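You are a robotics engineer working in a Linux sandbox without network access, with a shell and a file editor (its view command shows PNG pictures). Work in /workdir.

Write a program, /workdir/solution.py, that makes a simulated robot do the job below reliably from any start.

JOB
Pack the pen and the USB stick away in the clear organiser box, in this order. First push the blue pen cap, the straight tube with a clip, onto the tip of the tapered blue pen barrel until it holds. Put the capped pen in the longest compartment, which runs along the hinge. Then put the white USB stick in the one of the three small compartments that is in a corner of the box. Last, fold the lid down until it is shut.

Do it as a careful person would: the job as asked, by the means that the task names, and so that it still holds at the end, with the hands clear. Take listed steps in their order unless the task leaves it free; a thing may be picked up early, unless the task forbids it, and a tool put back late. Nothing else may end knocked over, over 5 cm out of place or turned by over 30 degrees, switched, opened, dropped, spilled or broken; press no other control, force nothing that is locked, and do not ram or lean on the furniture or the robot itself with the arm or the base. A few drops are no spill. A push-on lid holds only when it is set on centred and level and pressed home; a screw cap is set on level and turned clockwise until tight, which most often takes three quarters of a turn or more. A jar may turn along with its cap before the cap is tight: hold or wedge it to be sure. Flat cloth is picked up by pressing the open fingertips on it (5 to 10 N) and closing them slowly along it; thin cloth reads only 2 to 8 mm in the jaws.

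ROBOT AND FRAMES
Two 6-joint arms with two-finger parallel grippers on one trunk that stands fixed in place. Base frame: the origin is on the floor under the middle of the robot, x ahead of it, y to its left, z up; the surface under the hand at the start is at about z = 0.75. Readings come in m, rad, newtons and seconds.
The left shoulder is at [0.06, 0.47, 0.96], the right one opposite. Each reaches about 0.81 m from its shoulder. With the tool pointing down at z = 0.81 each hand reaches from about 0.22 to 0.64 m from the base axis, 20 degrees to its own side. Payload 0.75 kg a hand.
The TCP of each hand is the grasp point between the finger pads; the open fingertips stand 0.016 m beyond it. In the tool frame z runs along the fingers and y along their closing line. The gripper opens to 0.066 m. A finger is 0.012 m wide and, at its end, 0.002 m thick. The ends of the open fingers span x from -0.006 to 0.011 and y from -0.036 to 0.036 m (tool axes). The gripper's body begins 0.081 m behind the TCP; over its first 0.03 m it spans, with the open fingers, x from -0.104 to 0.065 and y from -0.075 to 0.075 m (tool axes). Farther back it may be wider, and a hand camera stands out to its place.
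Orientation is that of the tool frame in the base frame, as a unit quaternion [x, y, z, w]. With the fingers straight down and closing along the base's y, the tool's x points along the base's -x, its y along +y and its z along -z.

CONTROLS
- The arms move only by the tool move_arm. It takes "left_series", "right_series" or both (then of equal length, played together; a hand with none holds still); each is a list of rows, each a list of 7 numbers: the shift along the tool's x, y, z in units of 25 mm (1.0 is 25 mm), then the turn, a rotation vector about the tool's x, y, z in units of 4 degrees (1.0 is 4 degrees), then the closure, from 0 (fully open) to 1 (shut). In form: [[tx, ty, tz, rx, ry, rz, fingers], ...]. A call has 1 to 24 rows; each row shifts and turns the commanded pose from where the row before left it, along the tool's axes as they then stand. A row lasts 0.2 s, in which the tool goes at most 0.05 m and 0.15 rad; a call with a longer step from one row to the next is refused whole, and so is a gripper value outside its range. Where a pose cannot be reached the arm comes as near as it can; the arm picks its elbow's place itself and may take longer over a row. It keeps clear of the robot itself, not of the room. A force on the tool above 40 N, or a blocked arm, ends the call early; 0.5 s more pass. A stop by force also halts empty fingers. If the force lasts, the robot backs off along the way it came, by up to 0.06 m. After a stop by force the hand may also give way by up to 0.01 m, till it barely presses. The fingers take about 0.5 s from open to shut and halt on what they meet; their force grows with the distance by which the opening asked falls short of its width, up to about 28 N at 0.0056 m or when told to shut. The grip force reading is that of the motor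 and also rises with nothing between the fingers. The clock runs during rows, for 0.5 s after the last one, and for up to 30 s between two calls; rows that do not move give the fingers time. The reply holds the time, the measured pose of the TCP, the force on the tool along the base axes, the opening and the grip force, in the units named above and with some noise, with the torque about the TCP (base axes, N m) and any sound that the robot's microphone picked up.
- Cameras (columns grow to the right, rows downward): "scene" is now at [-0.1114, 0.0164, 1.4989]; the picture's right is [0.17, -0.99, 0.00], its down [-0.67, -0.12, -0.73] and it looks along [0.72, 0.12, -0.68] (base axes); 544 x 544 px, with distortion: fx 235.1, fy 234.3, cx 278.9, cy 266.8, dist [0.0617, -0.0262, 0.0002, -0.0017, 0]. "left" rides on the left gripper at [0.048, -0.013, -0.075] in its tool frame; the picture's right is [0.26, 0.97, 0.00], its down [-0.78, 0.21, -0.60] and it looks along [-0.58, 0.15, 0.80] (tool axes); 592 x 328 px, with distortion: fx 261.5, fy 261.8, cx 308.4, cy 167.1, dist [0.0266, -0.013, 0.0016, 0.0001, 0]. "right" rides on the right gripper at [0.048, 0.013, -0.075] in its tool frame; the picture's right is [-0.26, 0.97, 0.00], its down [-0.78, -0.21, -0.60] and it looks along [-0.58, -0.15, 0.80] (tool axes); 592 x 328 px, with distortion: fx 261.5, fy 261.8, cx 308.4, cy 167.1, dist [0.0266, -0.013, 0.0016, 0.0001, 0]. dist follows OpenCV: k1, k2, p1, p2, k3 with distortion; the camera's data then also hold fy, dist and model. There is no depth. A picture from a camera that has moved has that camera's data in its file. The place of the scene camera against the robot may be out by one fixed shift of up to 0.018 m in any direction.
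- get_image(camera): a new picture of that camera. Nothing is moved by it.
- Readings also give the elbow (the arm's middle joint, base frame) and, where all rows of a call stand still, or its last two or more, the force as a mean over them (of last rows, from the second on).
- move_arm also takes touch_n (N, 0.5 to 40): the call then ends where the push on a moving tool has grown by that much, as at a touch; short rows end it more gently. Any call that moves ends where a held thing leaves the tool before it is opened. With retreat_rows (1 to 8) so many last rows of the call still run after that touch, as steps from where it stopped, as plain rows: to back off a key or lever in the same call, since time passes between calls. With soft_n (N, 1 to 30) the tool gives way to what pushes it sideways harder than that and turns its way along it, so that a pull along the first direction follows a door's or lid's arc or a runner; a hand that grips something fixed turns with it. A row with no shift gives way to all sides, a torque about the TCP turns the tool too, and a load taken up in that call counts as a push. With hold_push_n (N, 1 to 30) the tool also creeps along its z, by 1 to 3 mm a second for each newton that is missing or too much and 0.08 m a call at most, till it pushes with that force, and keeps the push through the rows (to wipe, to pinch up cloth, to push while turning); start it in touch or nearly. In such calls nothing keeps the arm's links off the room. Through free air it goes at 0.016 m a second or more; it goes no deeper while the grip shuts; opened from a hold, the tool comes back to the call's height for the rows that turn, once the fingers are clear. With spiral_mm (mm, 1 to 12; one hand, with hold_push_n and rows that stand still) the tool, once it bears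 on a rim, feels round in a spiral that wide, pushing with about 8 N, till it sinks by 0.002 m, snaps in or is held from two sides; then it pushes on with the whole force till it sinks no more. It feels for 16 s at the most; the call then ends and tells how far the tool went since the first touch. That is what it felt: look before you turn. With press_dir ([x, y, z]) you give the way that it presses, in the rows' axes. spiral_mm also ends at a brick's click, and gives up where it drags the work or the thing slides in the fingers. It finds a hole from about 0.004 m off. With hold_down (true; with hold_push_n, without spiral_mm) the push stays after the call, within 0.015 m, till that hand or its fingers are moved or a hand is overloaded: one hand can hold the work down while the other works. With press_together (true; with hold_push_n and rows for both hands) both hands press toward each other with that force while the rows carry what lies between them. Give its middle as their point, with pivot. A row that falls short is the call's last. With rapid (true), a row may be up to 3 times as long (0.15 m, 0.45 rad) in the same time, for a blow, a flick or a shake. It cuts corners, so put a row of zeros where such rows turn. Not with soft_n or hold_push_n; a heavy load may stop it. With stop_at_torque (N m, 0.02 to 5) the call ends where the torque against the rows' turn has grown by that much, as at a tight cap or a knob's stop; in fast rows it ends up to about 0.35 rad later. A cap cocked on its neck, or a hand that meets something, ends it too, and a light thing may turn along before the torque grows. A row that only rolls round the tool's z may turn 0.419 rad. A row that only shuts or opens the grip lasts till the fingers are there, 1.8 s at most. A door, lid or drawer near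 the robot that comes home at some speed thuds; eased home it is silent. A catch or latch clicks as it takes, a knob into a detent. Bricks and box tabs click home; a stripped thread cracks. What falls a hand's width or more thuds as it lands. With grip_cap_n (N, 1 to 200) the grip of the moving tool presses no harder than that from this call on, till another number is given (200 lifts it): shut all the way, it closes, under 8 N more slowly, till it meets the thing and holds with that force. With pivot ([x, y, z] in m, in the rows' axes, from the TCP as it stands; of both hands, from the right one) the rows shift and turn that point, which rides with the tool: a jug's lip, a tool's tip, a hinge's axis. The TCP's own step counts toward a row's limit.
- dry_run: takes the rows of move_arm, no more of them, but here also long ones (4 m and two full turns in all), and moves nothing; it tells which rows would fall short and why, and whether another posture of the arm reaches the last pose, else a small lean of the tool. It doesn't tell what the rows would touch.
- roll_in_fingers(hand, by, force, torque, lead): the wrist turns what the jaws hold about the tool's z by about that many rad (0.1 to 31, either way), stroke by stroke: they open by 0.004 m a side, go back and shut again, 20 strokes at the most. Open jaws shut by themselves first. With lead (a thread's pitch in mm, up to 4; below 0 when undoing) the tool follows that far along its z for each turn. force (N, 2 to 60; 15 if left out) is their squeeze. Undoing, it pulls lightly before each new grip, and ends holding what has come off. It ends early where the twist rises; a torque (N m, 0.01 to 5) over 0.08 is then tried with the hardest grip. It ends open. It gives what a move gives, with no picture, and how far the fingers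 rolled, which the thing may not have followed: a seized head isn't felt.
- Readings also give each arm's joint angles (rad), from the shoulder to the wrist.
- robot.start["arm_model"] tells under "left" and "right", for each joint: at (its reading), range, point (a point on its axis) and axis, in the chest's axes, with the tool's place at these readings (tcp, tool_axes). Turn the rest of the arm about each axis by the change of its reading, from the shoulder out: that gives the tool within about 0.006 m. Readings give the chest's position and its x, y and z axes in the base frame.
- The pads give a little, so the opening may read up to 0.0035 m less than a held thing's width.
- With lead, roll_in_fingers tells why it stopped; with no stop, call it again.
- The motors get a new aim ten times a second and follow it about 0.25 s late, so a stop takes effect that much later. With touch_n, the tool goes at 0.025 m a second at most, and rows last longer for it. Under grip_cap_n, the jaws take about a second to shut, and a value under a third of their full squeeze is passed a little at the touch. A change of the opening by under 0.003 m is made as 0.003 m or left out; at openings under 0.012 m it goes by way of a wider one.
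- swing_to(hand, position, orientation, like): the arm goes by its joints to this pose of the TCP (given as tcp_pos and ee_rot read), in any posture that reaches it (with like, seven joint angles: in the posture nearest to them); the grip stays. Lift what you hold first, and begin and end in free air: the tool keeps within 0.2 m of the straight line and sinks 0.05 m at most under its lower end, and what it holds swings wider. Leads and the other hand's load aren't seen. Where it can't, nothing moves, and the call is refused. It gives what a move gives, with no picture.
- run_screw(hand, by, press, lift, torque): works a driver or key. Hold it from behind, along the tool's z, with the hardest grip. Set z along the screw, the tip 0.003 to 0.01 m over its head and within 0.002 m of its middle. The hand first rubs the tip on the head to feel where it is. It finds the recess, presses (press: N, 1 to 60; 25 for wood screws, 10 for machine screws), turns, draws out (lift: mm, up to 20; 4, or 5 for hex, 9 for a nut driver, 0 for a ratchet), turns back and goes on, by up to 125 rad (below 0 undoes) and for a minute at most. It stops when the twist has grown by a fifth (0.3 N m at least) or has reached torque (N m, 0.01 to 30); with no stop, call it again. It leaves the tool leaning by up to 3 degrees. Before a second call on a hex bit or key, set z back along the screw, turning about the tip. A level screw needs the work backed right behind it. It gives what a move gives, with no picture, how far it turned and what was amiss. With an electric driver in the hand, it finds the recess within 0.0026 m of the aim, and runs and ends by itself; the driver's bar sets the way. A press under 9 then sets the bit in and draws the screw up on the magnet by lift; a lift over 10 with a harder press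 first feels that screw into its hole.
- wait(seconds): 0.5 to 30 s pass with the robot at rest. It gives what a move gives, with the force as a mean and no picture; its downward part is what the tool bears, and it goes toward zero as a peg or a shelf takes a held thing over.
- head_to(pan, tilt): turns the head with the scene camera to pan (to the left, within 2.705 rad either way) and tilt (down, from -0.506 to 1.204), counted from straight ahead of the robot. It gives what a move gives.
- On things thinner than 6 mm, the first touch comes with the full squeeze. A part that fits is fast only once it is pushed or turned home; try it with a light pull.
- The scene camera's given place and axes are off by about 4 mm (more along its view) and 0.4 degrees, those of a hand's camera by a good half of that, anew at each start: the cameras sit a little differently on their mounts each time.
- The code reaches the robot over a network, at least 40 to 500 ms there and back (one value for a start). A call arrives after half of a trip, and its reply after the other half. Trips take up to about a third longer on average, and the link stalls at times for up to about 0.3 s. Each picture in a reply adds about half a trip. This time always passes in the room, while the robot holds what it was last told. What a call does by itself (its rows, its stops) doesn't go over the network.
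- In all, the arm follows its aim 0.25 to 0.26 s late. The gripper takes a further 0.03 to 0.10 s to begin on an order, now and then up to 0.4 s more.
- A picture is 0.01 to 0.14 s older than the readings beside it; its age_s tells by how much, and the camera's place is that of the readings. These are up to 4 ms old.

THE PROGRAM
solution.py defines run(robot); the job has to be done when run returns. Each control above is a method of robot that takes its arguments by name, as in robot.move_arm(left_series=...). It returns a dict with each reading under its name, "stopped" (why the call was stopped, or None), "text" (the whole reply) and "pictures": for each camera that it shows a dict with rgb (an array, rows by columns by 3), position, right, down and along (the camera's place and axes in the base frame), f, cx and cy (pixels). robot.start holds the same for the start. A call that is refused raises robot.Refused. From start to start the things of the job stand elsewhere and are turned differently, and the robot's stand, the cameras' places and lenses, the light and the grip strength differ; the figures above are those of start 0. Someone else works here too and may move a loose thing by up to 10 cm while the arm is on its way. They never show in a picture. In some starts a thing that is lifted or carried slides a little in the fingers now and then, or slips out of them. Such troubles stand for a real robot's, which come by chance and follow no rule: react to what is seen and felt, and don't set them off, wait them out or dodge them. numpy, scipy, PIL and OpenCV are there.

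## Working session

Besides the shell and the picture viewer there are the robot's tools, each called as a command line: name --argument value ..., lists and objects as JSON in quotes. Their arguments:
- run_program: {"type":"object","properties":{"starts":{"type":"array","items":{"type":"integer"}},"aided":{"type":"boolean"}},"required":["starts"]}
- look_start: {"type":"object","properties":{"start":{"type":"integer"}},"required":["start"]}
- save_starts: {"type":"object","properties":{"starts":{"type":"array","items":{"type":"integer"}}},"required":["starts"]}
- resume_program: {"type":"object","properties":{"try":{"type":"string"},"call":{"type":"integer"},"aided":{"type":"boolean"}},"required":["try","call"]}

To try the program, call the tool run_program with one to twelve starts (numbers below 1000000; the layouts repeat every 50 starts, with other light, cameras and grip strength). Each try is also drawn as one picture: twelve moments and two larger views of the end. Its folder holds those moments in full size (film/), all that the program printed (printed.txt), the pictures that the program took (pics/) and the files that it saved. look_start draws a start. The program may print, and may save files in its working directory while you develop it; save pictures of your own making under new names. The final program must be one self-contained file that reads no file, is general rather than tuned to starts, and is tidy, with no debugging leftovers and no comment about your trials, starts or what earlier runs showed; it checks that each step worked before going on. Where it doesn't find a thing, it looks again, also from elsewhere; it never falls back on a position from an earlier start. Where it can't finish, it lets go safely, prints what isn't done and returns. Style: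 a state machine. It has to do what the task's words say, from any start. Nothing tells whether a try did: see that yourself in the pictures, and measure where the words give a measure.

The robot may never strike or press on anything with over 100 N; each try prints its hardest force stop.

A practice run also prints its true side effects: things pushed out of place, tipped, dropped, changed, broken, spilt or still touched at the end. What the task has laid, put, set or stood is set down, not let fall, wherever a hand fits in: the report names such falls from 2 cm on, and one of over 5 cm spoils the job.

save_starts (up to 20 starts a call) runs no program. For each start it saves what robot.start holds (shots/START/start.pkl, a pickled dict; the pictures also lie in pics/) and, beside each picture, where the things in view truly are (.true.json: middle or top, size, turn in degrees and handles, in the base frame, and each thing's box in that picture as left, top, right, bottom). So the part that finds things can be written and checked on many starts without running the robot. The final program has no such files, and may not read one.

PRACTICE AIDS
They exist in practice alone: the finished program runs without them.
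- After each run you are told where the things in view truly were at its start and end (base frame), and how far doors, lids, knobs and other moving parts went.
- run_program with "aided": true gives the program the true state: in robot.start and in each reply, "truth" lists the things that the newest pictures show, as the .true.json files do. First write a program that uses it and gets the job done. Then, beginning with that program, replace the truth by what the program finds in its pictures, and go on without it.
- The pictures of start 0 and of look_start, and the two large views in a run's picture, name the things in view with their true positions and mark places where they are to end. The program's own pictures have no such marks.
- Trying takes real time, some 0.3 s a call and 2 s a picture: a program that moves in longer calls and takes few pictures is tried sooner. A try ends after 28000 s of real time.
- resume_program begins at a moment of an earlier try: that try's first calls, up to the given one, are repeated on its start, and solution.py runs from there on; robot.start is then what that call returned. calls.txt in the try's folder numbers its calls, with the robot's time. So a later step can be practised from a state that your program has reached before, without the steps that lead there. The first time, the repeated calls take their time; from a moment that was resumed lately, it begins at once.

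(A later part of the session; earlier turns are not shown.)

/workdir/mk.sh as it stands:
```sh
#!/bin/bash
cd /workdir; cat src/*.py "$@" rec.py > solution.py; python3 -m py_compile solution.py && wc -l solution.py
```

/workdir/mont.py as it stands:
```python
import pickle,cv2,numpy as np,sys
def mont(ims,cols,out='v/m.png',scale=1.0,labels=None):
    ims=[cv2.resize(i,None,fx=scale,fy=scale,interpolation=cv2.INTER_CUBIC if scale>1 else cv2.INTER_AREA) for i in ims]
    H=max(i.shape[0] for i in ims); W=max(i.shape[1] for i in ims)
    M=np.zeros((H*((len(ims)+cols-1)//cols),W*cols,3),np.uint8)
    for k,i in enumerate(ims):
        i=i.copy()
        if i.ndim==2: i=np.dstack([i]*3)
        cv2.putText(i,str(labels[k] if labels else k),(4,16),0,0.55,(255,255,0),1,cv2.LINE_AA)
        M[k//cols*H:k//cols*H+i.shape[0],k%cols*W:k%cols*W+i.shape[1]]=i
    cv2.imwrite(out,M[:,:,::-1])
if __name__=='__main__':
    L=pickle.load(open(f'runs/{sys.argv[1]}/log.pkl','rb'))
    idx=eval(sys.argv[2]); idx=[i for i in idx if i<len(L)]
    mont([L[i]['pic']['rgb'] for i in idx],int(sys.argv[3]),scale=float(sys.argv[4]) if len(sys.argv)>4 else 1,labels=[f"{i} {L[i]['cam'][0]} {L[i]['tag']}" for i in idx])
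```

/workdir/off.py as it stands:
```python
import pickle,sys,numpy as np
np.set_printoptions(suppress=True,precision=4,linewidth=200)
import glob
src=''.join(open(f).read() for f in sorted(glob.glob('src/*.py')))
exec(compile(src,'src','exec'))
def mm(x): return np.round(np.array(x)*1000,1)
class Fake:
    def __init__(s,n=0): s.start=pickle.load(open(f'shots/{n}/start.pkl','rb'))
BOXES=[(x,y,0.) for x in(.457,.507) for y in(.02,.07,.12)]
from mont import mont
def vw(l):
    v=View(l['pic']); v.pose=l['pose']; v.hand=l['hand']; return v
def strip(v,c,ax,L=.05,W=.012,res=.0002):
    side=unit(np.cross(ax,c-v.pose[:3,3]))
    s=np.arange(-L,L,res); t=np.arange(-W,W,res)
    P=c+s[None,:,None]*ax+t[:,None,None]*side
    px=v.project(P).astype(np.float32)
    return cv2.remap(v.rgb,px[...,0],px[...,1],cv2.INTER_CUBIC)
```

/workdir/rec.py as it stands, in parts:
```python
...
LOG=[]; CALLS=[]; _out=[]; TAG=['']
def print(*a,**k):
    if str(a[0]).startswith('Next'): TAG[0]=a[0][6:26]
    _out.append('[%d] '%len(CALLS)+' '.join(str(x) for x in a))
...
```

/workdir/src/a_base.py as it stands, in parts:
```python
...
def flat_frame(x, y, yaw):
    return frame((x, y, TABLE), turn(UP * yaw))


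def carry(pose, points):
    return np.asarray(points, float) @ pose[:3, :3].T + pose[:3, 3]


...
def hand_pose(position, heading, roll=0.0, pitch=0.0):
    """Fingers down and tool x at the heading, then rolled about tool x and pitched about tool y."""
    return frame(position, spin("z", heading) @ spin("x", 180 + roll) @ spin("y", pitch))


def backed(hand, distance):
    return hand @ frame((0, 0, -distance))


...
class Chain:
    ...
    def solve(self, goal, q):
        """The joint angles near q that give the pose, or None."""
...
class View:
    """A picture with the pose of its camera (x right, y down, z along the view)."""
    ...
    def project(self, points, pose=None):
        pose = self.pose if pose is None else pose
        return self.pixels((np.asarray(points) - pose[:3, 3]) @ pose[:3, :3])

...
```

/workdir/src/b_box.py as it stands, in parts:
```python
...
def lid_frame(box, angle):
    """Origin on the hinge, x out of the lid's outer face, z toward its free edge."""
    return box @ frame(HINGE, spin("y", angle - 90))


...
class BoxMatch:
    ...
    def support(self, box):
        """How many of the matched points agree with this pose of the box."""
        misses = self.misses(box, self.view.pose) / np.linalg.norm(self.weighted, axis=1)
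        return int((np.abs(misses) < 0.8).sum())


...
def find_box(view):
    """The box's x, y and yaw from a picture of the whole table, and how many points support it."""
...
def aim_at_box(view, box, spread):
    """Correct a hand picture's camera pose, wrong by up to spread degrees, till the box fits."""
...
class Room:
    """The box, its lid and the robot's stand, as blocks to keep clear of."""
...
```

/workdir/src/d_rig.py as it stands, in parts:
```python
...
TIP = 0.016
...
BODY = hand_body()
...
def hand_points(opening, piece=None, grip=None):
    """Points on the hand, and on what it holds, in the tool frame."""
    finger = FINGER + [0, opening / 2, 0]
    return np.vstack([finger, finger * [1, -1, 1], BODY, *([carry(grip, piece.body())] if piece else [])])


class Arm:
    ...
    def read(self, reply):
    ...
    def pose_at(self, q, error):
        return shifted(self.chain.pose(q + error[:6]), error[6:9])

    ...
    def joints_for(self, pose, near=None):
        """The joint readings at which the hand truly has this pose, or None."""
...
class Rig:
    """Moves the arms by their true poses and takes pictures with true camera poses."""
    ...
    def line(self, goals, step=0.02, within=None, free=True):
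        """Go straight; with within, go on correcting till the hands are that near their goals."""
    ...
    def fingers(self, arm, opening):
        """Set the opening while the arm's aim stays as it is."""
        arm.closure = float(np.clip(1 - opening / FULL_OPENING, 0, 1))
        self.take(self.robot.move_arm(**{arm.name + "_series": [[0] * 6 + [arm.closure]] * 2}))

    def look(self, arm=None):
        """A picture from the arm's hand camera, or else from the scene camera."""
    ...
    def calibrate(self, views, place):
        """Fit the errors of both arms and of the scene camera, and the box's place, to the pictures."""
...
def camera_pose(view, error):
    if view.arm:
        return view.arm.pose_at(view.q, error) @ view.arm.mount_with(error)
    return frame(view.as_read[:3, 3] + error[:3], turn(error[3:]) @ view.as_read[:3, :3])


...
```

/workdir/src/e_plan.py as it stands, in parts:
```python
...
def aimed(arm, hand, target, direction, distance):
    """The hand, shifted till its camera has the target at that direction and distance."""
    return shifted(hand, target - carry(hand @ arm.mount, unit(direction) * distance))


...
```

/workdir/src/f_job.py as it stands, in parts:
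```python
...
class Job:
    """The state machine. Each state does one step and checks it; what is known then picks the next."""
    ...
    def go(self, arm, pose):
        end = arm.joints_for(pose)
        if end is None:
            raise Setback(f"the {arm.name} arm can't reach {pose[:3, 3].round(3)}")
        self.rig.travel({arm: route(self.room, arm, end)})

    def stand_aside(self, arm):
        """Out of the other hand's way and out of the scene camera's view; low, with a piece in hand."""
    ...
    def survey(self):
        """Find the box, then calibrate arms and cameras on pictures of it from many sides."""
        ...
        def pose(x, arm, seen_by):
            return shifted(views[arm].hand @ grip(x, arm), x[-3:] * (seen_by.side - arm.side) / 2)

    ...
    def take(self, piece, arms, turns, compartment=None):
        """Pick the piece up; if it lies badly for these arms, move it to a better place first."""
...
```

```bash
cd /workdir; cat runs/011_start1/out.txt; python3 -c "
import pickle
L=pickle.load(open('runs/011_start1/log.pkl','rb'))
print([(i,l['cam'][0],l['call']) for i,l in enumerate(L)])"
```

```text
[0] Next: measure the box.
[27] DBG cal [0.458  0.0725 0.0047] [152, 139, 111, 139, 104]
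[27] DBG cal [0.4575 0.0723 0.006 ] [152, 139, 144, 129, 112, 134, 137, 127, 132, 103, 137]
[27] DBG cal [0.4576 0.0723 0.0057] [150, 138, 140, 129, 112, 133, 137, 128, 132, 105, 136]
[27] DBG lid (85, np.float64(0.8572915733419384))
[27] Next: pick up the cap.
[28] DBG box [ 0.0003 -0.0001 -0.0029] 148
[28] DBG hints [(array([0.265, 0.15 ]), 0.2), (array([0.297, 0.002]), 1.1)]
[30] DBG patch [0.2956 0.0045 0.757 ] 0.054 0.0097 1.63
[30] DBG patch [0.2632 0.1523 0.757 ] 0.048 0.0124 0.23
[30] DBG lying [0.26   0.1523 0.7568] 0.23600073268966645
[32] DBG again [(array([-0.0027,  0.0004,  0.0002]), 0.28), (array([ 0.022 , -0.1454,  0.0002]), 2.84)]
[37] DBG on [ 0.2  0.7 -0.4  1.   0.4 -3. ]
[38] DBG opening 0.0133 32.8
[39] Next: pick up the barrel.
[41] DBG box [ 0.0005 -0.     -0.0003] 148
[41] DBG hints [(array([0.297, 0.002]), 0.8)]
[43] DBG patch [0.2955 0.0018 0.757 ] 0.0546 0.0101 0.08
[43] DBG lying [0.2892 0.0018 0.756 ] -179.66714726818736
[45] DBG again [(array([ 0.0024, -0.0003,  0.001 ]), 0.2)]
[49] DBG on [ 0.5 -0.8  0.1 -3.5 -1.1 -1.4]
[50] DBG opening 0.0106 33.0
[51] Next: push the cap onto the barrel.
[51] DBG mouth [0.265 0.04  0.82 ]
[54] DBG grips [ -0.6   0.5   0.7   3.7 -12.6  -1.7   0.    0.    0. ] [51]
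[55] DBG grips [ -1.7   0.3   1.2   0.8 -21.4  -0.9   0.    0.    0. ] [59]
[60] DBG grips [ 0.3  0.1 -0.5  3.  14.7 -7.2 -0.1  0.1  0.1  1.6 -2.  -1.3 -2.9 -2.2 -1.2] [54, 29, 26, 61]
[67] DBG grips [-0.2 -0.1  0.3  3.6 -8.1  4.7  0.   0.   0. ] [52]
[68] DBG grips [-0.  -0.1 -0.   1.9  2.9 -0.4  0.   0.   0. ] [62]
[69] DBG in 0.008 [array([-1.2,  1. , -0.6,  3.3,  2.3, -7.3]), array([ 0.2,  1.1,  2.6,  3.7, -2.1,  4.7])]
[70] DBG in 0.02 [array([-0.4, -0.8,  0.7, -5.2, -0.8, -4.6]), array([ 3.4, -0.3,  1.1,  2.6, -8.2, -3.9])]
[72] DBG grips [-0.  -0.   0.   3.4  5.4 -1.1  0.1  0.1 -0.3  1.3  8.7  1.2 -2.5 -1.4 -1.1] [52, 26, 15, 58]
[72] DBG tip [0.015  0.001  0.0009]
[74] DBG press 4 0.000549557932674527 [-6.2  3.2 -1.9] [ 5.6  3.1 -2.8]
[75] DBG press 6 0.0005845281445313044 [-6.8  6.3 -1.5] [-0.2 -3.5  5.7]
[76] DBG press 8 0.0005867741361306744 [-8.5  3.9 -2.1] [ 2.1 -7.  -3.3]
[77] DBG press 10 0.0008326258403677511 [-10.4   8.1   5.2] [ 9.9 -1.8 -0.7]
[78] DBG press 12 0.0006590659379829833 [-11.4   6.   -2.9] [13.5  2.7 -1.1]
[79] DBG press 14 0.0008477472600627034 [-8.1 -2.9 -2. ] [16.1  5.4 -2.2]
[80] TEXT heard: snap
[80] DBG press 16 0.0021447559528514626 [-15.4   8.8  -2.4] [ 8.8 -9.8 -0.7]
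[83] DBG grips [  0.1   0.   -0.3   2.4   0.4 -11.9  -7.9  -0.1   1.7   3.9 206.3  29.1  -1.9   0.1  -1.8] [52, 24, 8, 52]
[83] DBG seated [ 0.018  -0.0046  0.0009]
[83] DBG plans [np.float64(19.22200159079646), np.float64(17.846343994260728)]
[85] Next: put the pen in the long compartment.
[87] DBG box [ 0.0011 -0.      0.0114] 135
[87] DBG stow right 17.846343994260728 0.0032178853352464246
[90] DBG grips [  3.4  -0.5  -1.   -2.1 -72.9 -11.    0.    0.    0. ] [73]
[90] DBG stow right 19.32333409195409 0.0028922219693486365
[92] DBG grips [  1.5   0.1  -1.1  -1.1 -11.   -1.8   0.    0.    0. ] [75]
[94] DBG down [-0.7  0.6 -0.3 -3.4 -1.8  3.8] [-24.9 -25.2   2.2]
[100] DBG stowed [ 0.5155 -0.0292  0.757 ] 0.09783953818715467 0.012208561304889957 0.18416256009262322
[102] Next: pick up the USB stick.
[103] DBG box [ 0.002  -0.0004 -0.0099] 128
[103] DBG hints [(array([ 0.369, -0.24 ]), 0.3), (array([0.511, 0.539]), 2.0), (array([0.592, 0.54 ]), 2.3)]
[105] DBG patch [ 0.3689 -0.241   0.757 ] 0.049 0.0219 0.33
[105] DBG lying [ 0.3718 -0.2451  0.7555] -54.60529050363053
[107] DBG again [(array([-0.0006,  0.0014,  0.0015]), 0.28)]
[114] DBG on [ 0.3 -0.   1.   0.6 -3.  -2.5]
[115] DBG opening 0.0228 33.0
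[116] Next: put the USB stick in the corner compartment.
[117] DBG box [ 0.0017 -0.0003 -0.0057] 128
[117] DBG stow right 16.619999999999948 0.0024600000000000177
[119] DBG grips [ -2.3  -1.2   1.   -0.7 -99.4   3.7   0.    0.    0. ] [23]
[119] DBG stow right 12.696569275176753 0.004601143574941083
[122] DBG grips [ -0.2   0.4   0.8  -0.8 -10.4  -3.1   0.    0.    0. ] [37]
[130] DBG down [ 0.4 -0.7 -1.  -3.1 -1.4 -2.1] [ 9.3 10.9 -7. ]
[138] Next: shut the lid.
[139] DBG box [ 0.0022 -0.0003 -0.0068] 124
[148] DBG fold [ 1.1  0.4 -7.8 16.3 18.   4.2] [ 14.7 -13.4   0.1]
[151] DBG fold [ 1.7  0.3 -4.6 10.9  8.8  5.6] [ 12.  -13.6  -1.8]
[154] DBG fold [ 1.2 -0.7 -2.4  8.2  1.3  3.1] [ 3.6 -5.1  1.1]
[157] DBG fold [  1.5  -2.1   5.3 -10.   -6.6   2.9] [ 2.1 -1.4  5. ]
[160] DBG fold [ 1.3 -2.8  4.5 -4.7 -5.1  4.1] [ 2.5 -2.4  4.7]
[163] DBG fold [ 1.4 -2.9  3.6 -8.6 -6.2  3.8] [ 2.3 -2.2  5.5]
[169] Done: the capped pen and the USB stick are in their compartments and the lid is shut.
[(0, 's', 5), (1, 'l', 7), (2, 'l', 9), (3, 'l', 11), (4, 'l', 13), (5, 'l', 15), (6, 'r', 18), (7, 'r', 20), (8, 'r', 22), (9, 'r', 24), (10, 'r', 26), (11, 's', 28), (12, 'l', 30), (13, 'l', 32), (14, 's', 41), (15, 'r', 43), (16, 'r', 45), (17, 'l', 54), (18, 'r', 55), (19, 'l', 59), (20, 'r', 60), (21, 'l', 67), (22, 'r', 68), (23, 'l', 71), (24, 'r', 72), (25, 'l', 82), (26, 'r', 83), (27, 's', 87), (28, 'r', 90), (29, 'r', 92), (30, 'r', 97), (31, 'r', 100), (32, 's', 102), (33, 's', 103), (34, 'r', 105), (35, 'r', 107), (36, 's', 117), (37, 'r', 119), (38, 'r', 122), (39, 'r', 133), (40, 'r', 136), (41, 's', 138), (42, 's', 139), (43, 'l', 144), (44, 'l', 146), (45, 's', 147), (46, 'l', 149), (47, 's', 150), (48, 'l', 152), (49, 's', 153), (50, 'l', 155), (51, 's', 156), (52, 'l', 158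), (53, 's', 159), (54, 'l', 161), (55, 's', 162), (56, 'l', 164), (57, 's', 165), (58, 'l', 167), (59, 's', 169)]
```

View /workdir/runs/011_start1/film.png

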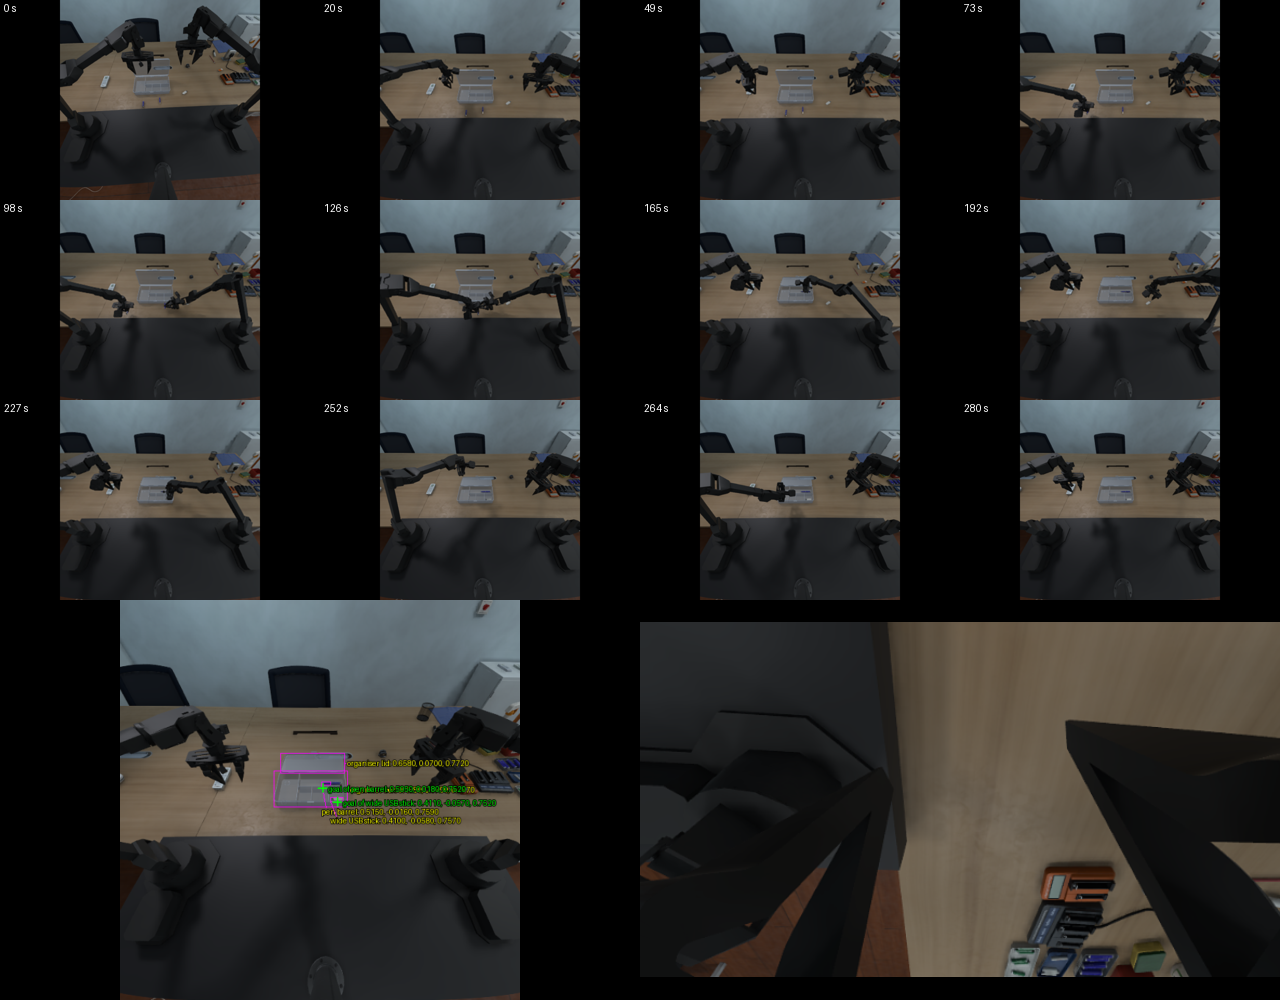

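```bash
cd /workdir; python3 mont.py 011_start1 "[25,26,28,29,30,31,37,38,39,40]" 3
```

```text
(no output)
```

View /workdir/v/m.png

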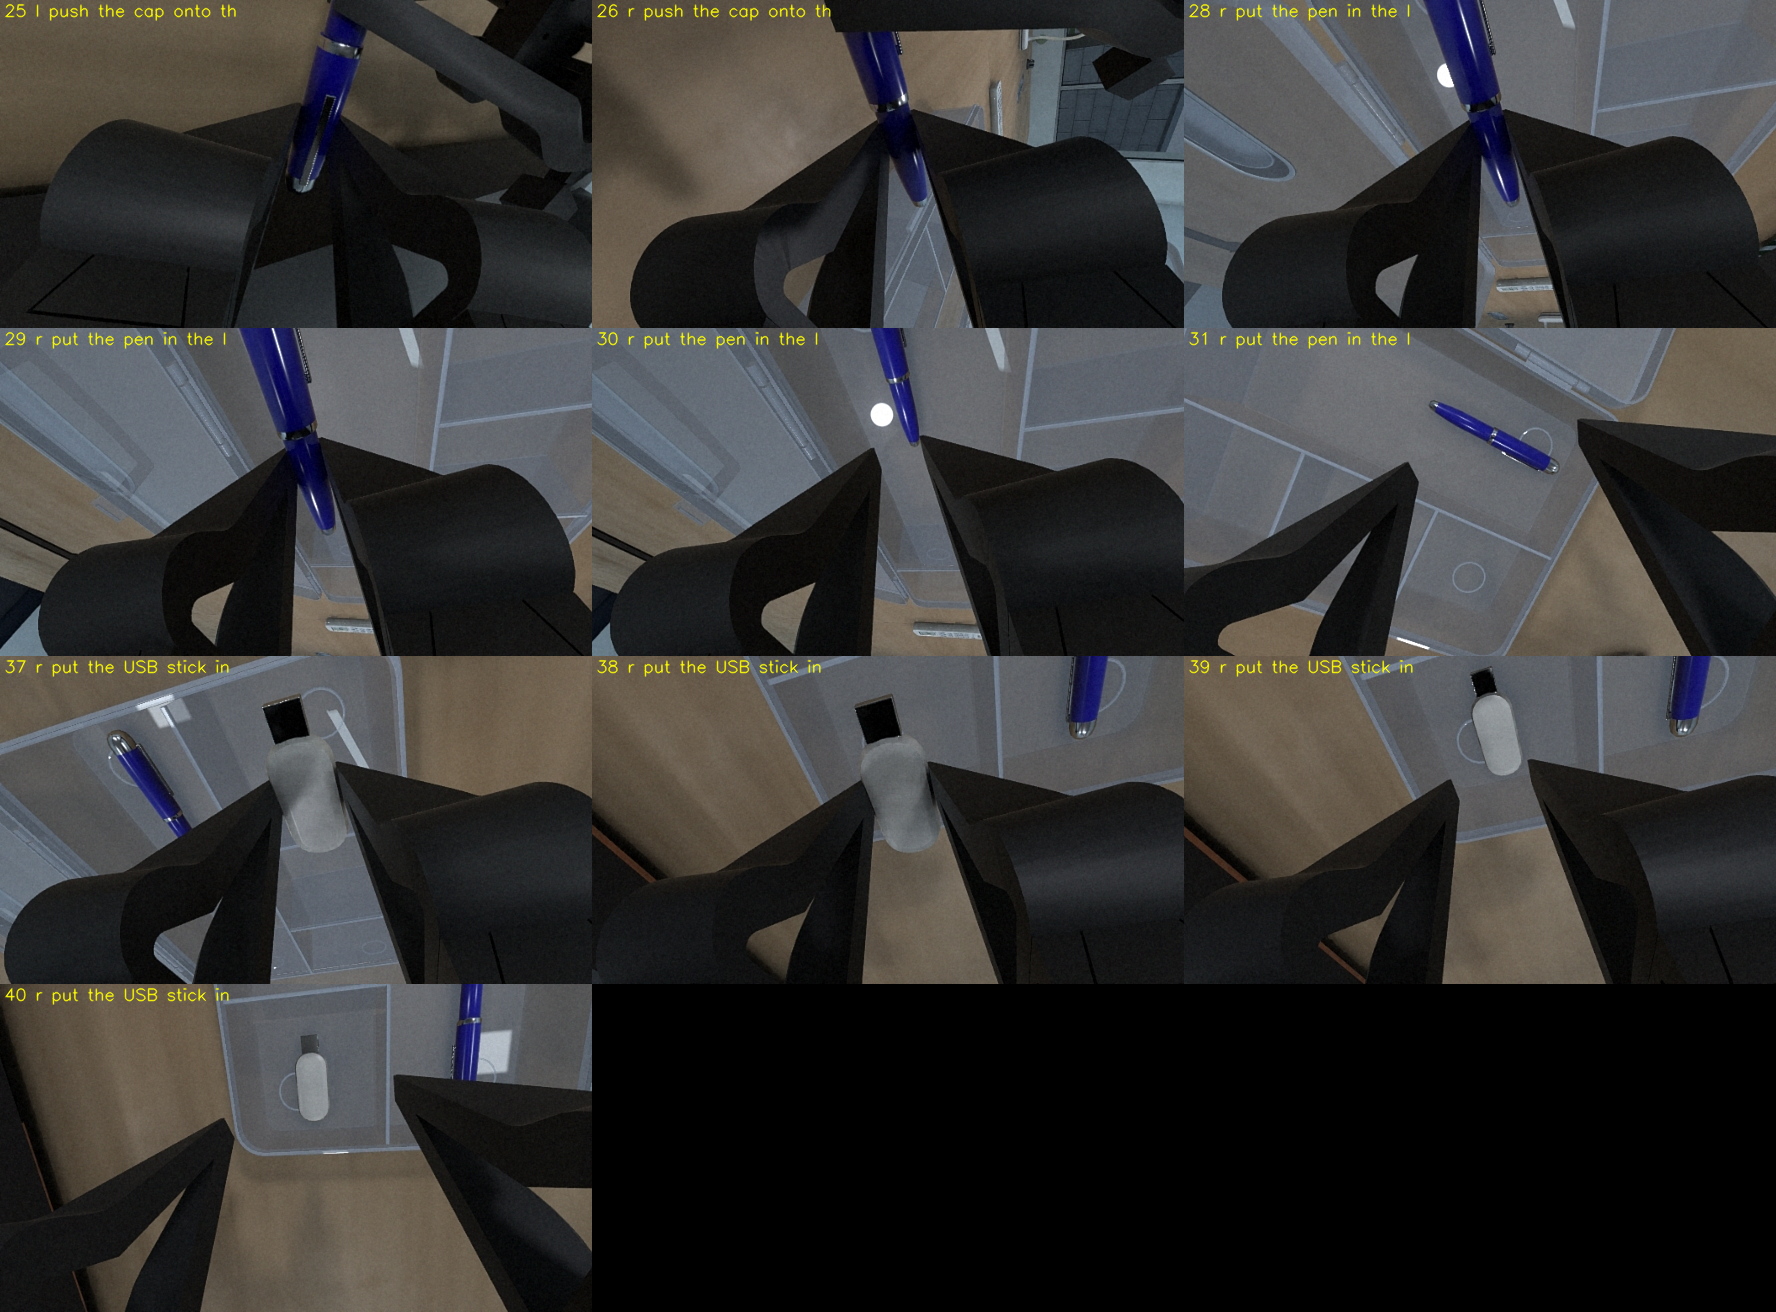

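```bash
cd /workdir; cat > cal.py <<'E'
from off import *
def load(run,n=11):
    L=pickle.load(open(f'runs/{run}/log.pkl','rb')); start,C=pickle.load(open(f'runs/{run}/calls.pkl','rb'))
    class F: pass
    f=F(); f.start=start; rig=Rig(f)
    def view(i):
        l=L[i]; arm={'left':rig.left,'right':rig.right,'scene':None}[l['cam']]
        v=View(l['pic'],arm)
        for a in rig.arms: a.read(l['read'])
        if arm:
            v.q=arm.chain.solve(v.as_read@np.linalg.inv(arm.mount),arm.q); v.hand=arm.pose_at(v.q,arm.error)
        v.pose=camera_pose(v,arm.error if arm else rig.scene_error)
        return v
    views=[view(i) for i in range(n)]
    place,s=find_box(views[0])
    for spread in (9,6,3):
        sup=[]
        for v in views[1:]:
            v.pose=camera_pose(v,v.arm.error); sup.append(aim_at_box(v,flat_frame(*place),spread).support(flat_frame(*place)))
        place,s2=rig.calibrate(views[:1]+[v for v,s in zip(views[1:],sup) if s>max(60,.65*max(sup))],place)
    return L,C,rig,place,view
E
cat > t12.py <<'E'
from cal import *
L,C,rig,place,view=load('011_start1')
room=Room(place,86); R=rig.right
for i in range(86,97):
    if 't' in C[i][2]:
        R.read(C[i][2]); P=carry(np.linalg.inv(lid_frame(room.box,86))@R.pose,BODY); P=P[(abs(P[:,1])<.171)&(P[:,2]<.2)]
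        print(i+1,C[i][0],R.pose[:3,3],R.pose[:3,2],'deepest point past the lid plane mm',mm(P[:,0].max()) if len(P) else None)
ims=[]
for i in (14,27,36,33,45,47):
    v=view(i); S=3; im=cv2.resize(np.clip((v.rgb/255)**.5*255,0,255).astype(np.uint8),None,fx=S,fy=S,interpolation=cv2.INTER_CUBIC)
    a=rig.left if i in(14,45,47,33) else rig.right
    px=(v.project(carry(a.pose,hand_points(a.opening)))+.5)*S-.5
    im2=im.copy()
    for p in px: cv2.circle(im2,tuple(np.round(p).astype(int)),1,(0,255,0),-1)
    c=px.mean(0).astype(int); x=np.clip(c[0]-200,0,544*S-400); y=np.clip(c[1]-200,0,544*S-400)
    ims+=[im[y:y+400,x:x+400],im2[y:y+400,x:x+400]]
mont(ims,4)
E
python3 t12.py
```

```text
88 move_arm [ 0.2693 -0.3006  1.055 ] [ 0.0116  0.0191 -0.9997] deepest point past the lid plane mm None
89 move_arm [ 0.4994 -0.0417  0.8475] [ 0.0672  0.2867 -0.9557] deepest point past the lid plane mm 15.8
91 move_arm [ 0.5056 -0.0303  0.8481] [ 0.1634  0.2252 -0.9605] deepest point past the lid plane mm 14.0
93 move_arm [ 0.5039 -0.0288  0.8479] [ 0.1649  0.2262 -0.96  ] deepest point past the lid plane mm 12.0
94 move_arm [ 0.5146 -0.0124  0.7794] [ 0.1638  0.2213 -0.9614] deepest point past the lid plane mm 18.3
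95 move_arm [ 0.5133 -0.0124  0.778 ] [ 0.1583  0.2214 -0.9622] deepest point past the lid plane mm 17.4
96 move_arm [ 0.5032 -0.0284  0.8453] [ 0.1552  0.2193 -0.9632] deepest point past the lid plane mm 12.3
```

View /workdir/v/m.png

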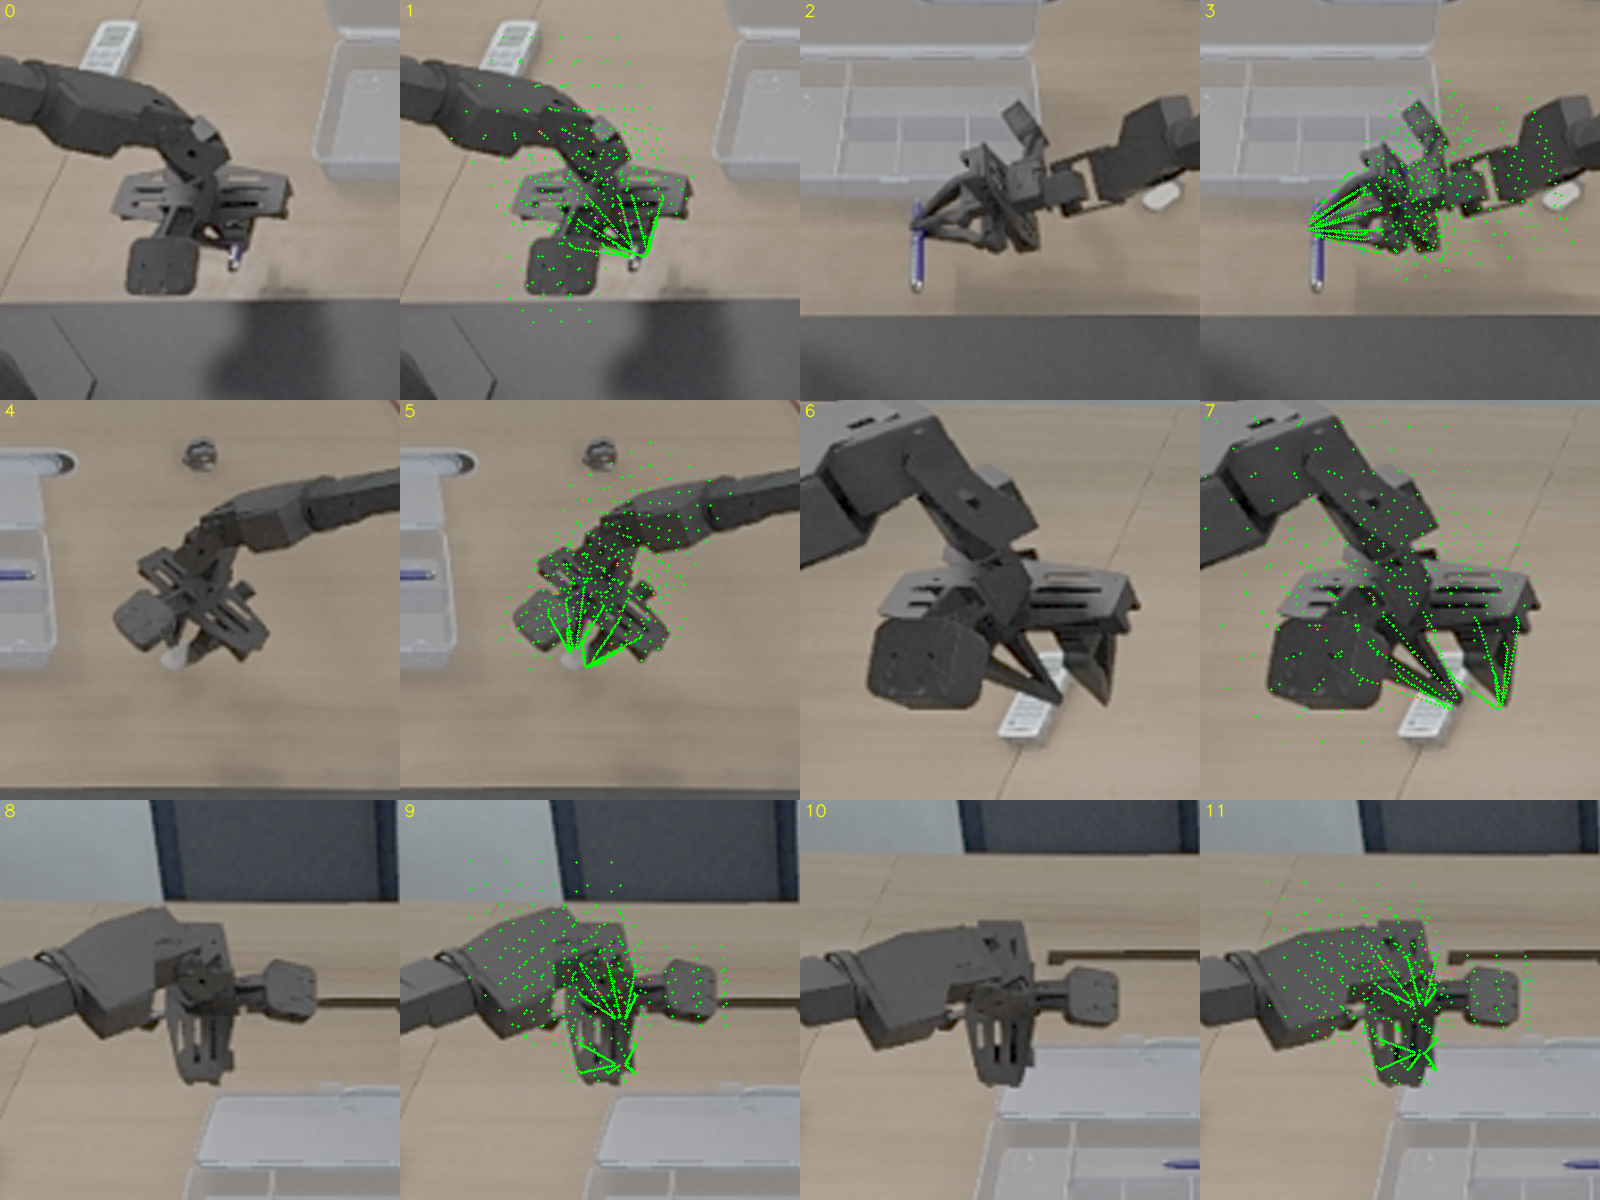

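```bash
cd /workdir; cat > x1.py <<'E'

RESUME=('011_start1',27)
def run(robot):
    job=Job(robot); job.survey(); rig=job.rig; L,R=job.arms
    job.room=Room(job.room.place,100)
    for heading,opening in((90,0.02),(-90,0.02),(180,0.02)):
        rig.fingers(R,opening)
        job.go(R,hand_pose((0.27,-0.12,0.83),heading))
        target=carry(R.pose,(0,0,-0.06))
        for roll,pitch,hd in((0,45,90),):
            hand=aimed(L,hand_pose((0,0,0),hd,roll,pitch),target,(0,-0.1,1),0.24)
            print(hand, L.joints_for(hand), (hand@L.mount)[:3,2])
            try: job.go(L,hand); rig.look(L)
            except Setback as e: print(e)
E
cat > t13.py <<'E'
from off import *
job=Job(Fake(1)); L,R=job.arms
target=np.array([.27,-.12,.89])
for hd in (90,-90):
  for pitch in (-60,-45,-30,30,45,60,80):
    hand=aimed(L,hand_pose((0,0,0),hd,0,pitch),target,(0,-0.1,1),0.24); print(hd,pitch,hand[:3,3],(hand@L.mount)[:3,3],L.joints_for(hand))
E
python3 t13.py
```

```text
90 -60 [0.2511 0.0279 0.8931] [0.2385 0.1179 0.8893] [ 0.9538  0.2989  2.178   2.0286  0.5927 -2.4489]
90 -45 [0.2511 0.022  0.9313] [0.2385 0.11   0.9509] [ 1.0141  0.1896  1.9872  0.9995  0.46   -1.3643]
90 -30 [0.2511 0.0065 0.9666] [0.2385 0.0864 1.0084] [ 1.0873  0.2344  1.6706  0.3319  0.7931 -0.6651]
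90 30 [ 0.2511 -0.1231  1.0379] [ 0.2385 -0.1193  1.1279] None
90 45 [ 0.2511 -0.1613  1.032 ] [ 0.2385 -0.1809  1.12  ] None
90 60 [ 0.2511 -0.1966  1.0165] [ 0.2385 -0.2384  1.0964] None
90 80 [ 0.2511 -0.2353  0.9827] [ 0.2385 -0.3018  1.0435] None
-90 -60 [ 0.2889 -0.2679  0.8931] [ 0.3015 -0.3579  0.8893] None
-90 -45 [ 0.2889 -0.262   0.9313] [ 0.3015 -0.35    0.9509] None
-90 -30 [ 0.2889 -0.2465  0.9666] [ 0.3015 -0.3264  1.0084] None
-90 30 [ 0.2889 -0.1169  1.0379] [ 0.3015 -0.1207  1.1279] [1.1316 0.7399 0.5976 0.2211 1.3278 2.7005]
-90 45 [ 0.2889 -0.0787  1.032 ] [ 0.3015 -0.0591  1.12  ] [1.0592 0.3942 1.3137 0.5126 0.7845 2.384 ]
-90 60 [ 0.2889 -0.0434  1.0165] [ 0.3015 -0.0016  1.0964] [0.9791 0.2598 1.7168 1.2236 0.54   1.6454]
-90 80 [ 0.2889 -0.0047  0.9827] [0.3015 0.0618 1.0435] [0.8823 0.3053 2.0457 2.1531 0.8473 0.6461]
```

```bash
cd /workdir; cat > x1.py <<'E'

RESUME=('011_start1',27)
def run(robot):
    job=Job(robot); job.survey(); rig=job.rig; L,R=job.arms
    rig.fingers(R,0.02)
    for heading in (90,-90,180):
        job.go(R,hand_pose((0.27,-0.12,0.83),heading))
        rig.line({R:hand_pose((0.27,-0.12,0.83),heading)},within=0.001)
        target=carry(R.pose,(0,0,-0.05))
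        hand=aimed(L,hand_pose((0,0,0),90,0,-62),target,(0,-0.15,1),0.24)
        try: job.go(L,hand); rig.look(L); LOG[-1]['other']=R.pose; job.stand_aside(L)
        except Setback as e: print(e)
E
./mk.sh x1.py
```

```text
1486 solution.py
```

resume_program --try "011_start1" --call 27

```text
start 1: the program ran to its end; ended at 115 s after 23 calls; force stops 0; side effects: none; picture: runs/012_start1/film.png
truly, at the start (base frame, m): pen barrel middle [0.29, 0.0, 0.756], turned -90.0 degrees; organiser's long back compartment top [0.504, 0.018, 0.752], turned -90.0 degrees; wide USB stick middle [0.37, -0.248, 0.755], turned -55.0 degrees; organiser's right small compartment top [0.411, -0.056, 0.752], turned -90.0 degrees; organiser lid middle [0.564, 0.07, 0.904], turned to 86.0 degrees (shut 0.0, open 191.0); organiser latch middle [0.543, 0.07, 1.01], turned to 26.0 degrees (shut 0.0, open 80.0); pen cap middle [0.259, 0.15, 0.758], turned -90.0 degrees; organiser box middle [0.457, 0.07, 0.777], turned -90.0 degrees
truly, at the end (base frame, m): pen barrel middle [0.29, 0.0, 0.756], turned -90.0 degrees; organiser's long back compartment top [0.504, 0.018, 0.752], turned -90.0 degrees; wide USB stick middle [0.37, -0.248, 0.755], turned -55.0 degrees; organiser's right small compartment top [0.411, -0.056, 0.752], turned -90.0 degrees; organiser lid middle [0.564, 0.07, 0.904], turned to 86.0 degrees (shut 0.0, open 191.0); organiser box middle [0.457, 0.07, 0.777], turned -90.0 degrees; pen cap middle [0.259, 0.15, 0.758], turned -90.0 degrees; organiser latch middle [0.543, 0.07, 1.01], turned to 26.0 degrees (shut 0.0, open 80.0)
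truly, parts that move: organiser lid turns from 0 (shut) to 191 (open) degrees: 86 at the start, 86 to 86 on the way, 86 at the end; organiser latch turns from 0 (shut) to 80 (open) degrees: 26 at the start, 26 to 26 on the way, 26 at the end
```

```bash
cd /workdir; cat > t14.py <<'E'
from off import *
L=pickle.load(open('runs/012_start1/log.pkl','rb'))
ims=[]
for l,ax in zip(L[-3:],(1,1,0)):
    v=vw(l); H=l['other']; res=.0003
    a=np.arange(-.1,.1,res); z=np.arange(-.16,.03,res)
    P=np.zeros((len(z),len(a),3)); P[...,ax]=a[None]; P[...,2]=z[:,None]
    px=v.project(carry(H,P)).astype(np.float32)
    im=np.clip((np.clip(cv2.remap(v.rgb,px[...,0],px[...,1],cv2.INTER_CUBIC),0,255)/255)**.5*300,0,255).astype(np.uint8)
    for p in hand_points(l['read']['right_opening']): cv2.circle(im,(int((p[ax]+.1)/res),int((p[2]+.16)/res)),1,(0,255,0),-1)
    ims.append(im); print(l['read']['right_opening'],carry(np.linalg.inv(H),v.pose[:3,3]))
mont(ims,3)
E
python3 t14.py
```

```text
0.0198 [ 0.237  -0.0318 -0.0516]
0.0198 [-0.2347  0.0322 -0.0529]
0.0198 [ 0.0324  0.2342 -0.054 ]
```

View /workdir/v/m.png

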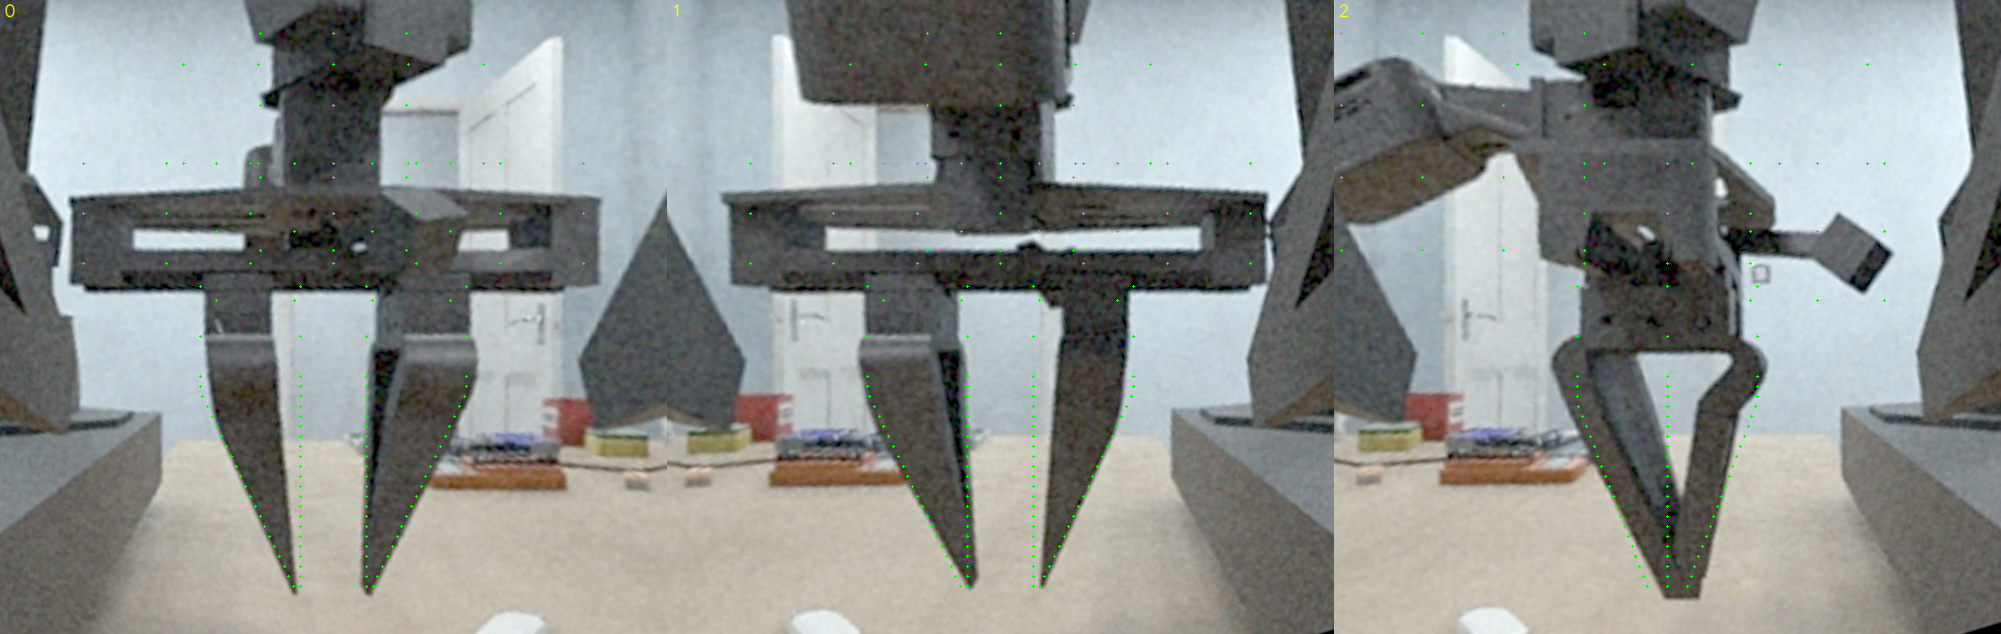

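```bash
cd /workdir; cat > x1.py <<'E'

RESUME=('011_start1',27)
def lidnow(robot):
    r=robot.get_image(camera='scene'); t=r['truth']; t=t['things'] if isinstance(t,dict) else t
    return [(x['name'][10:],x.get('now'),x['centre']) for x in t if x['name'] in('organiser lid','organiser box','organiser latch')]
def run(robot):
    job=Job(robot); job.survey(); rig=job.rig; L,R=job.arms
    rig.fingers(L,0.0)
    F=lid_frame(job.room.box,86)
    def at(d): return backed(hand_pose(carry(F,(d,0.03,0.07)),90,-55),TIP)
    job.go(L,at(-0.03)); rig.line({L:at(-0.008)},within=0.001)
    for d in np.arange(-0.005,0.04,0.002):
        rig.line({L:at(d)},free=False); rig.take(robot.wait(seconds=1))
        n=lidnow(robot)
        print('DBG',mm_(carry(np.linalg.inv(F)@L.pose,(0,0,TIP))),n)
        if n and max(x[1] or 0 for x in n)>110: break
    rig.line({L:at(-0.03)})
def mm_(x): return (np.array(x)*1000).round(1)
E
./mk.sh x1.py
```

```text
1492 solution.py
```

resume_program --try "011_start1" --call 27 --aided true

```text
start 1: the program ran to its end; ended at 98 s after 36 calls; force stops 0; side effects: none; picture: runs/013_start1/film.png
truly, at the start (base frame, m): pen barrel middle [0.29, 0.0, 0.756], turned -90.0 degrees; organiser's long back compartment top [0.504, 0.018, 0.752], turned -90.0 degrees; wide USB stick middle [0.37, -0.248, 0.755], turned -55.0 degrees; organiser's right small compartment top [0.411, -0.056, 0.752], turned -90.0 degrees; organiser lid middle [0.564, 0.07, 0.904], turned to 86.0 degrees (shut 0.0, open 191.0); organiser latch middle [0.543, 0.07, 1.01], turned to 26.0 degrees (shut 0.0, open 80.0); pen cap middle [0.259, 0.15, 0.758], turned -90.0 degrees; organiser box middle [0.457, 0.07, 0.777], turned -90.0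 degrees
truly, at the end (base frame, m): pen barrel middle [0.29, 0.0, 0.756], turned -90.0 degrees; organiser's long back compartment top [0.505, 0.018, 0.752], turned -90.0 degrees; wide USB stick middle [0.37, -0.248, 0.755], turned -55.0 degrees; organiser's right small compartment top [0.412, -0.056, 0.752], turned -90.0 degrees; organiser lid middle [0.658, 0.07, 0.772], turned to 191.9 degrees (shut 0.0, open 191.0); organiser box middle [0.458, 0.07, 0.777], turned -90.0 degrees; pen cap middle [0.259, 0.15, 0.758], turned -90.0 degrees; cable port cover middle [0.751, -0.051, 0.744], turned -91.0 degrees
truly, parts that move: organiser lid turns from 0 (shut) to 191 (open) degrees: 86 at the start, 86 to 191.9 on the way, 191.9 at the end; organiser latch turns from 0 (shut) to 80 (open) degrees: 26 at the start, 26 to 26.1 on the way, 26.1 at the end
```

```bash
cd /workdir; cat runs/013_start1/out.txt
```

```text
[27] DBG cal [0.458  0.0725 0.0047] [152, 139, 111, 139, 104]
[27] DBG cal [0.4575 0.0723 0.006 ] [152, 139, 144, 129, 112, 134, 137, 127, 132, 103, 137]
[27] DBG cal [0.4576 0.0723 0.0057] [150, 138, 140, 129, 112, 133, 137, 128, 132, 105, 136]
[27] DBG lid (85, np.float64(0.8572915733419384))
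[38] DBG [-4.8 29.1 69. ] [('lid', 86.0, [0.564, 0.07, 0.904]), ('latch', 26.0, [0.543, 0.07, 1.01]), ('box', None, [0.457, 0.07, 0.777])]
[41] DBG [-3.4 30.6 69. ] [('lid', 86.0, [0.564, 0.07, 0.904]), ('latch', 26.0, [0.543, 0.07, 1.01]), ('box', None, [0.457, 0.07, 0.777])]
[44] DBG [-1.  29.3 69.4] [('lid', 86.0, [0.564, 0.07, 0.904]), ('latch', 26.0, [0.543, 0.07, 1.01]), ('box', None, [0.457, 0.07, 0.777])]
[47] DBG [ 0.9 30.  70.5] [('lid', 86.0, [0.564, 0.07, 0.904]), ('latch', 26.0, [0.543, 0.07, 1.01]), ('box', None, [0.457, 0.07, 0.777])]
[50] DBG [ 3.  28.4 68.4] [('lid', 86.0, [0.564, 0.07, 0.904]), ('latch', 26.0, [0.543, 0.07, 1.01]), ('box', None, [0.457, 0.07, 0.777])]
[53] DBG [ 4.8 29.8 68.3] [('lid', 86.0, [0.564, 0.07, 0.904]), ('latch', 26.0, [0.543, 0.07, 1.01]), ('box', None, [0.457, 0.07, 0.777])]
[56] DBG [ 8.1 28.  73.5] [('lid', 86.3, [0.564, 0.07, 0.904]), ('latch', 26.0, [0.544, 0.07, 1.01]), ('box', None, [0.457, 0.07, 0.777])]
[59] DBG [ 8.6 30.8 65.7] [('lid', 88.1, [0.567, 0.07, 0.904]), ('latch', 26.0, [0.55, 0.07, 1.011]), ('box', None, [0.457, 0.07, 0.777])]
[62] DBG [13.2 27.2 72.7] [('lid', 191.9, [0.658, 0.07, 0.772]), ('box', None, [0.458, 0.07, 0.777]), ('latch', 26.1, [0.766, 0.07, 0.763])]
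```

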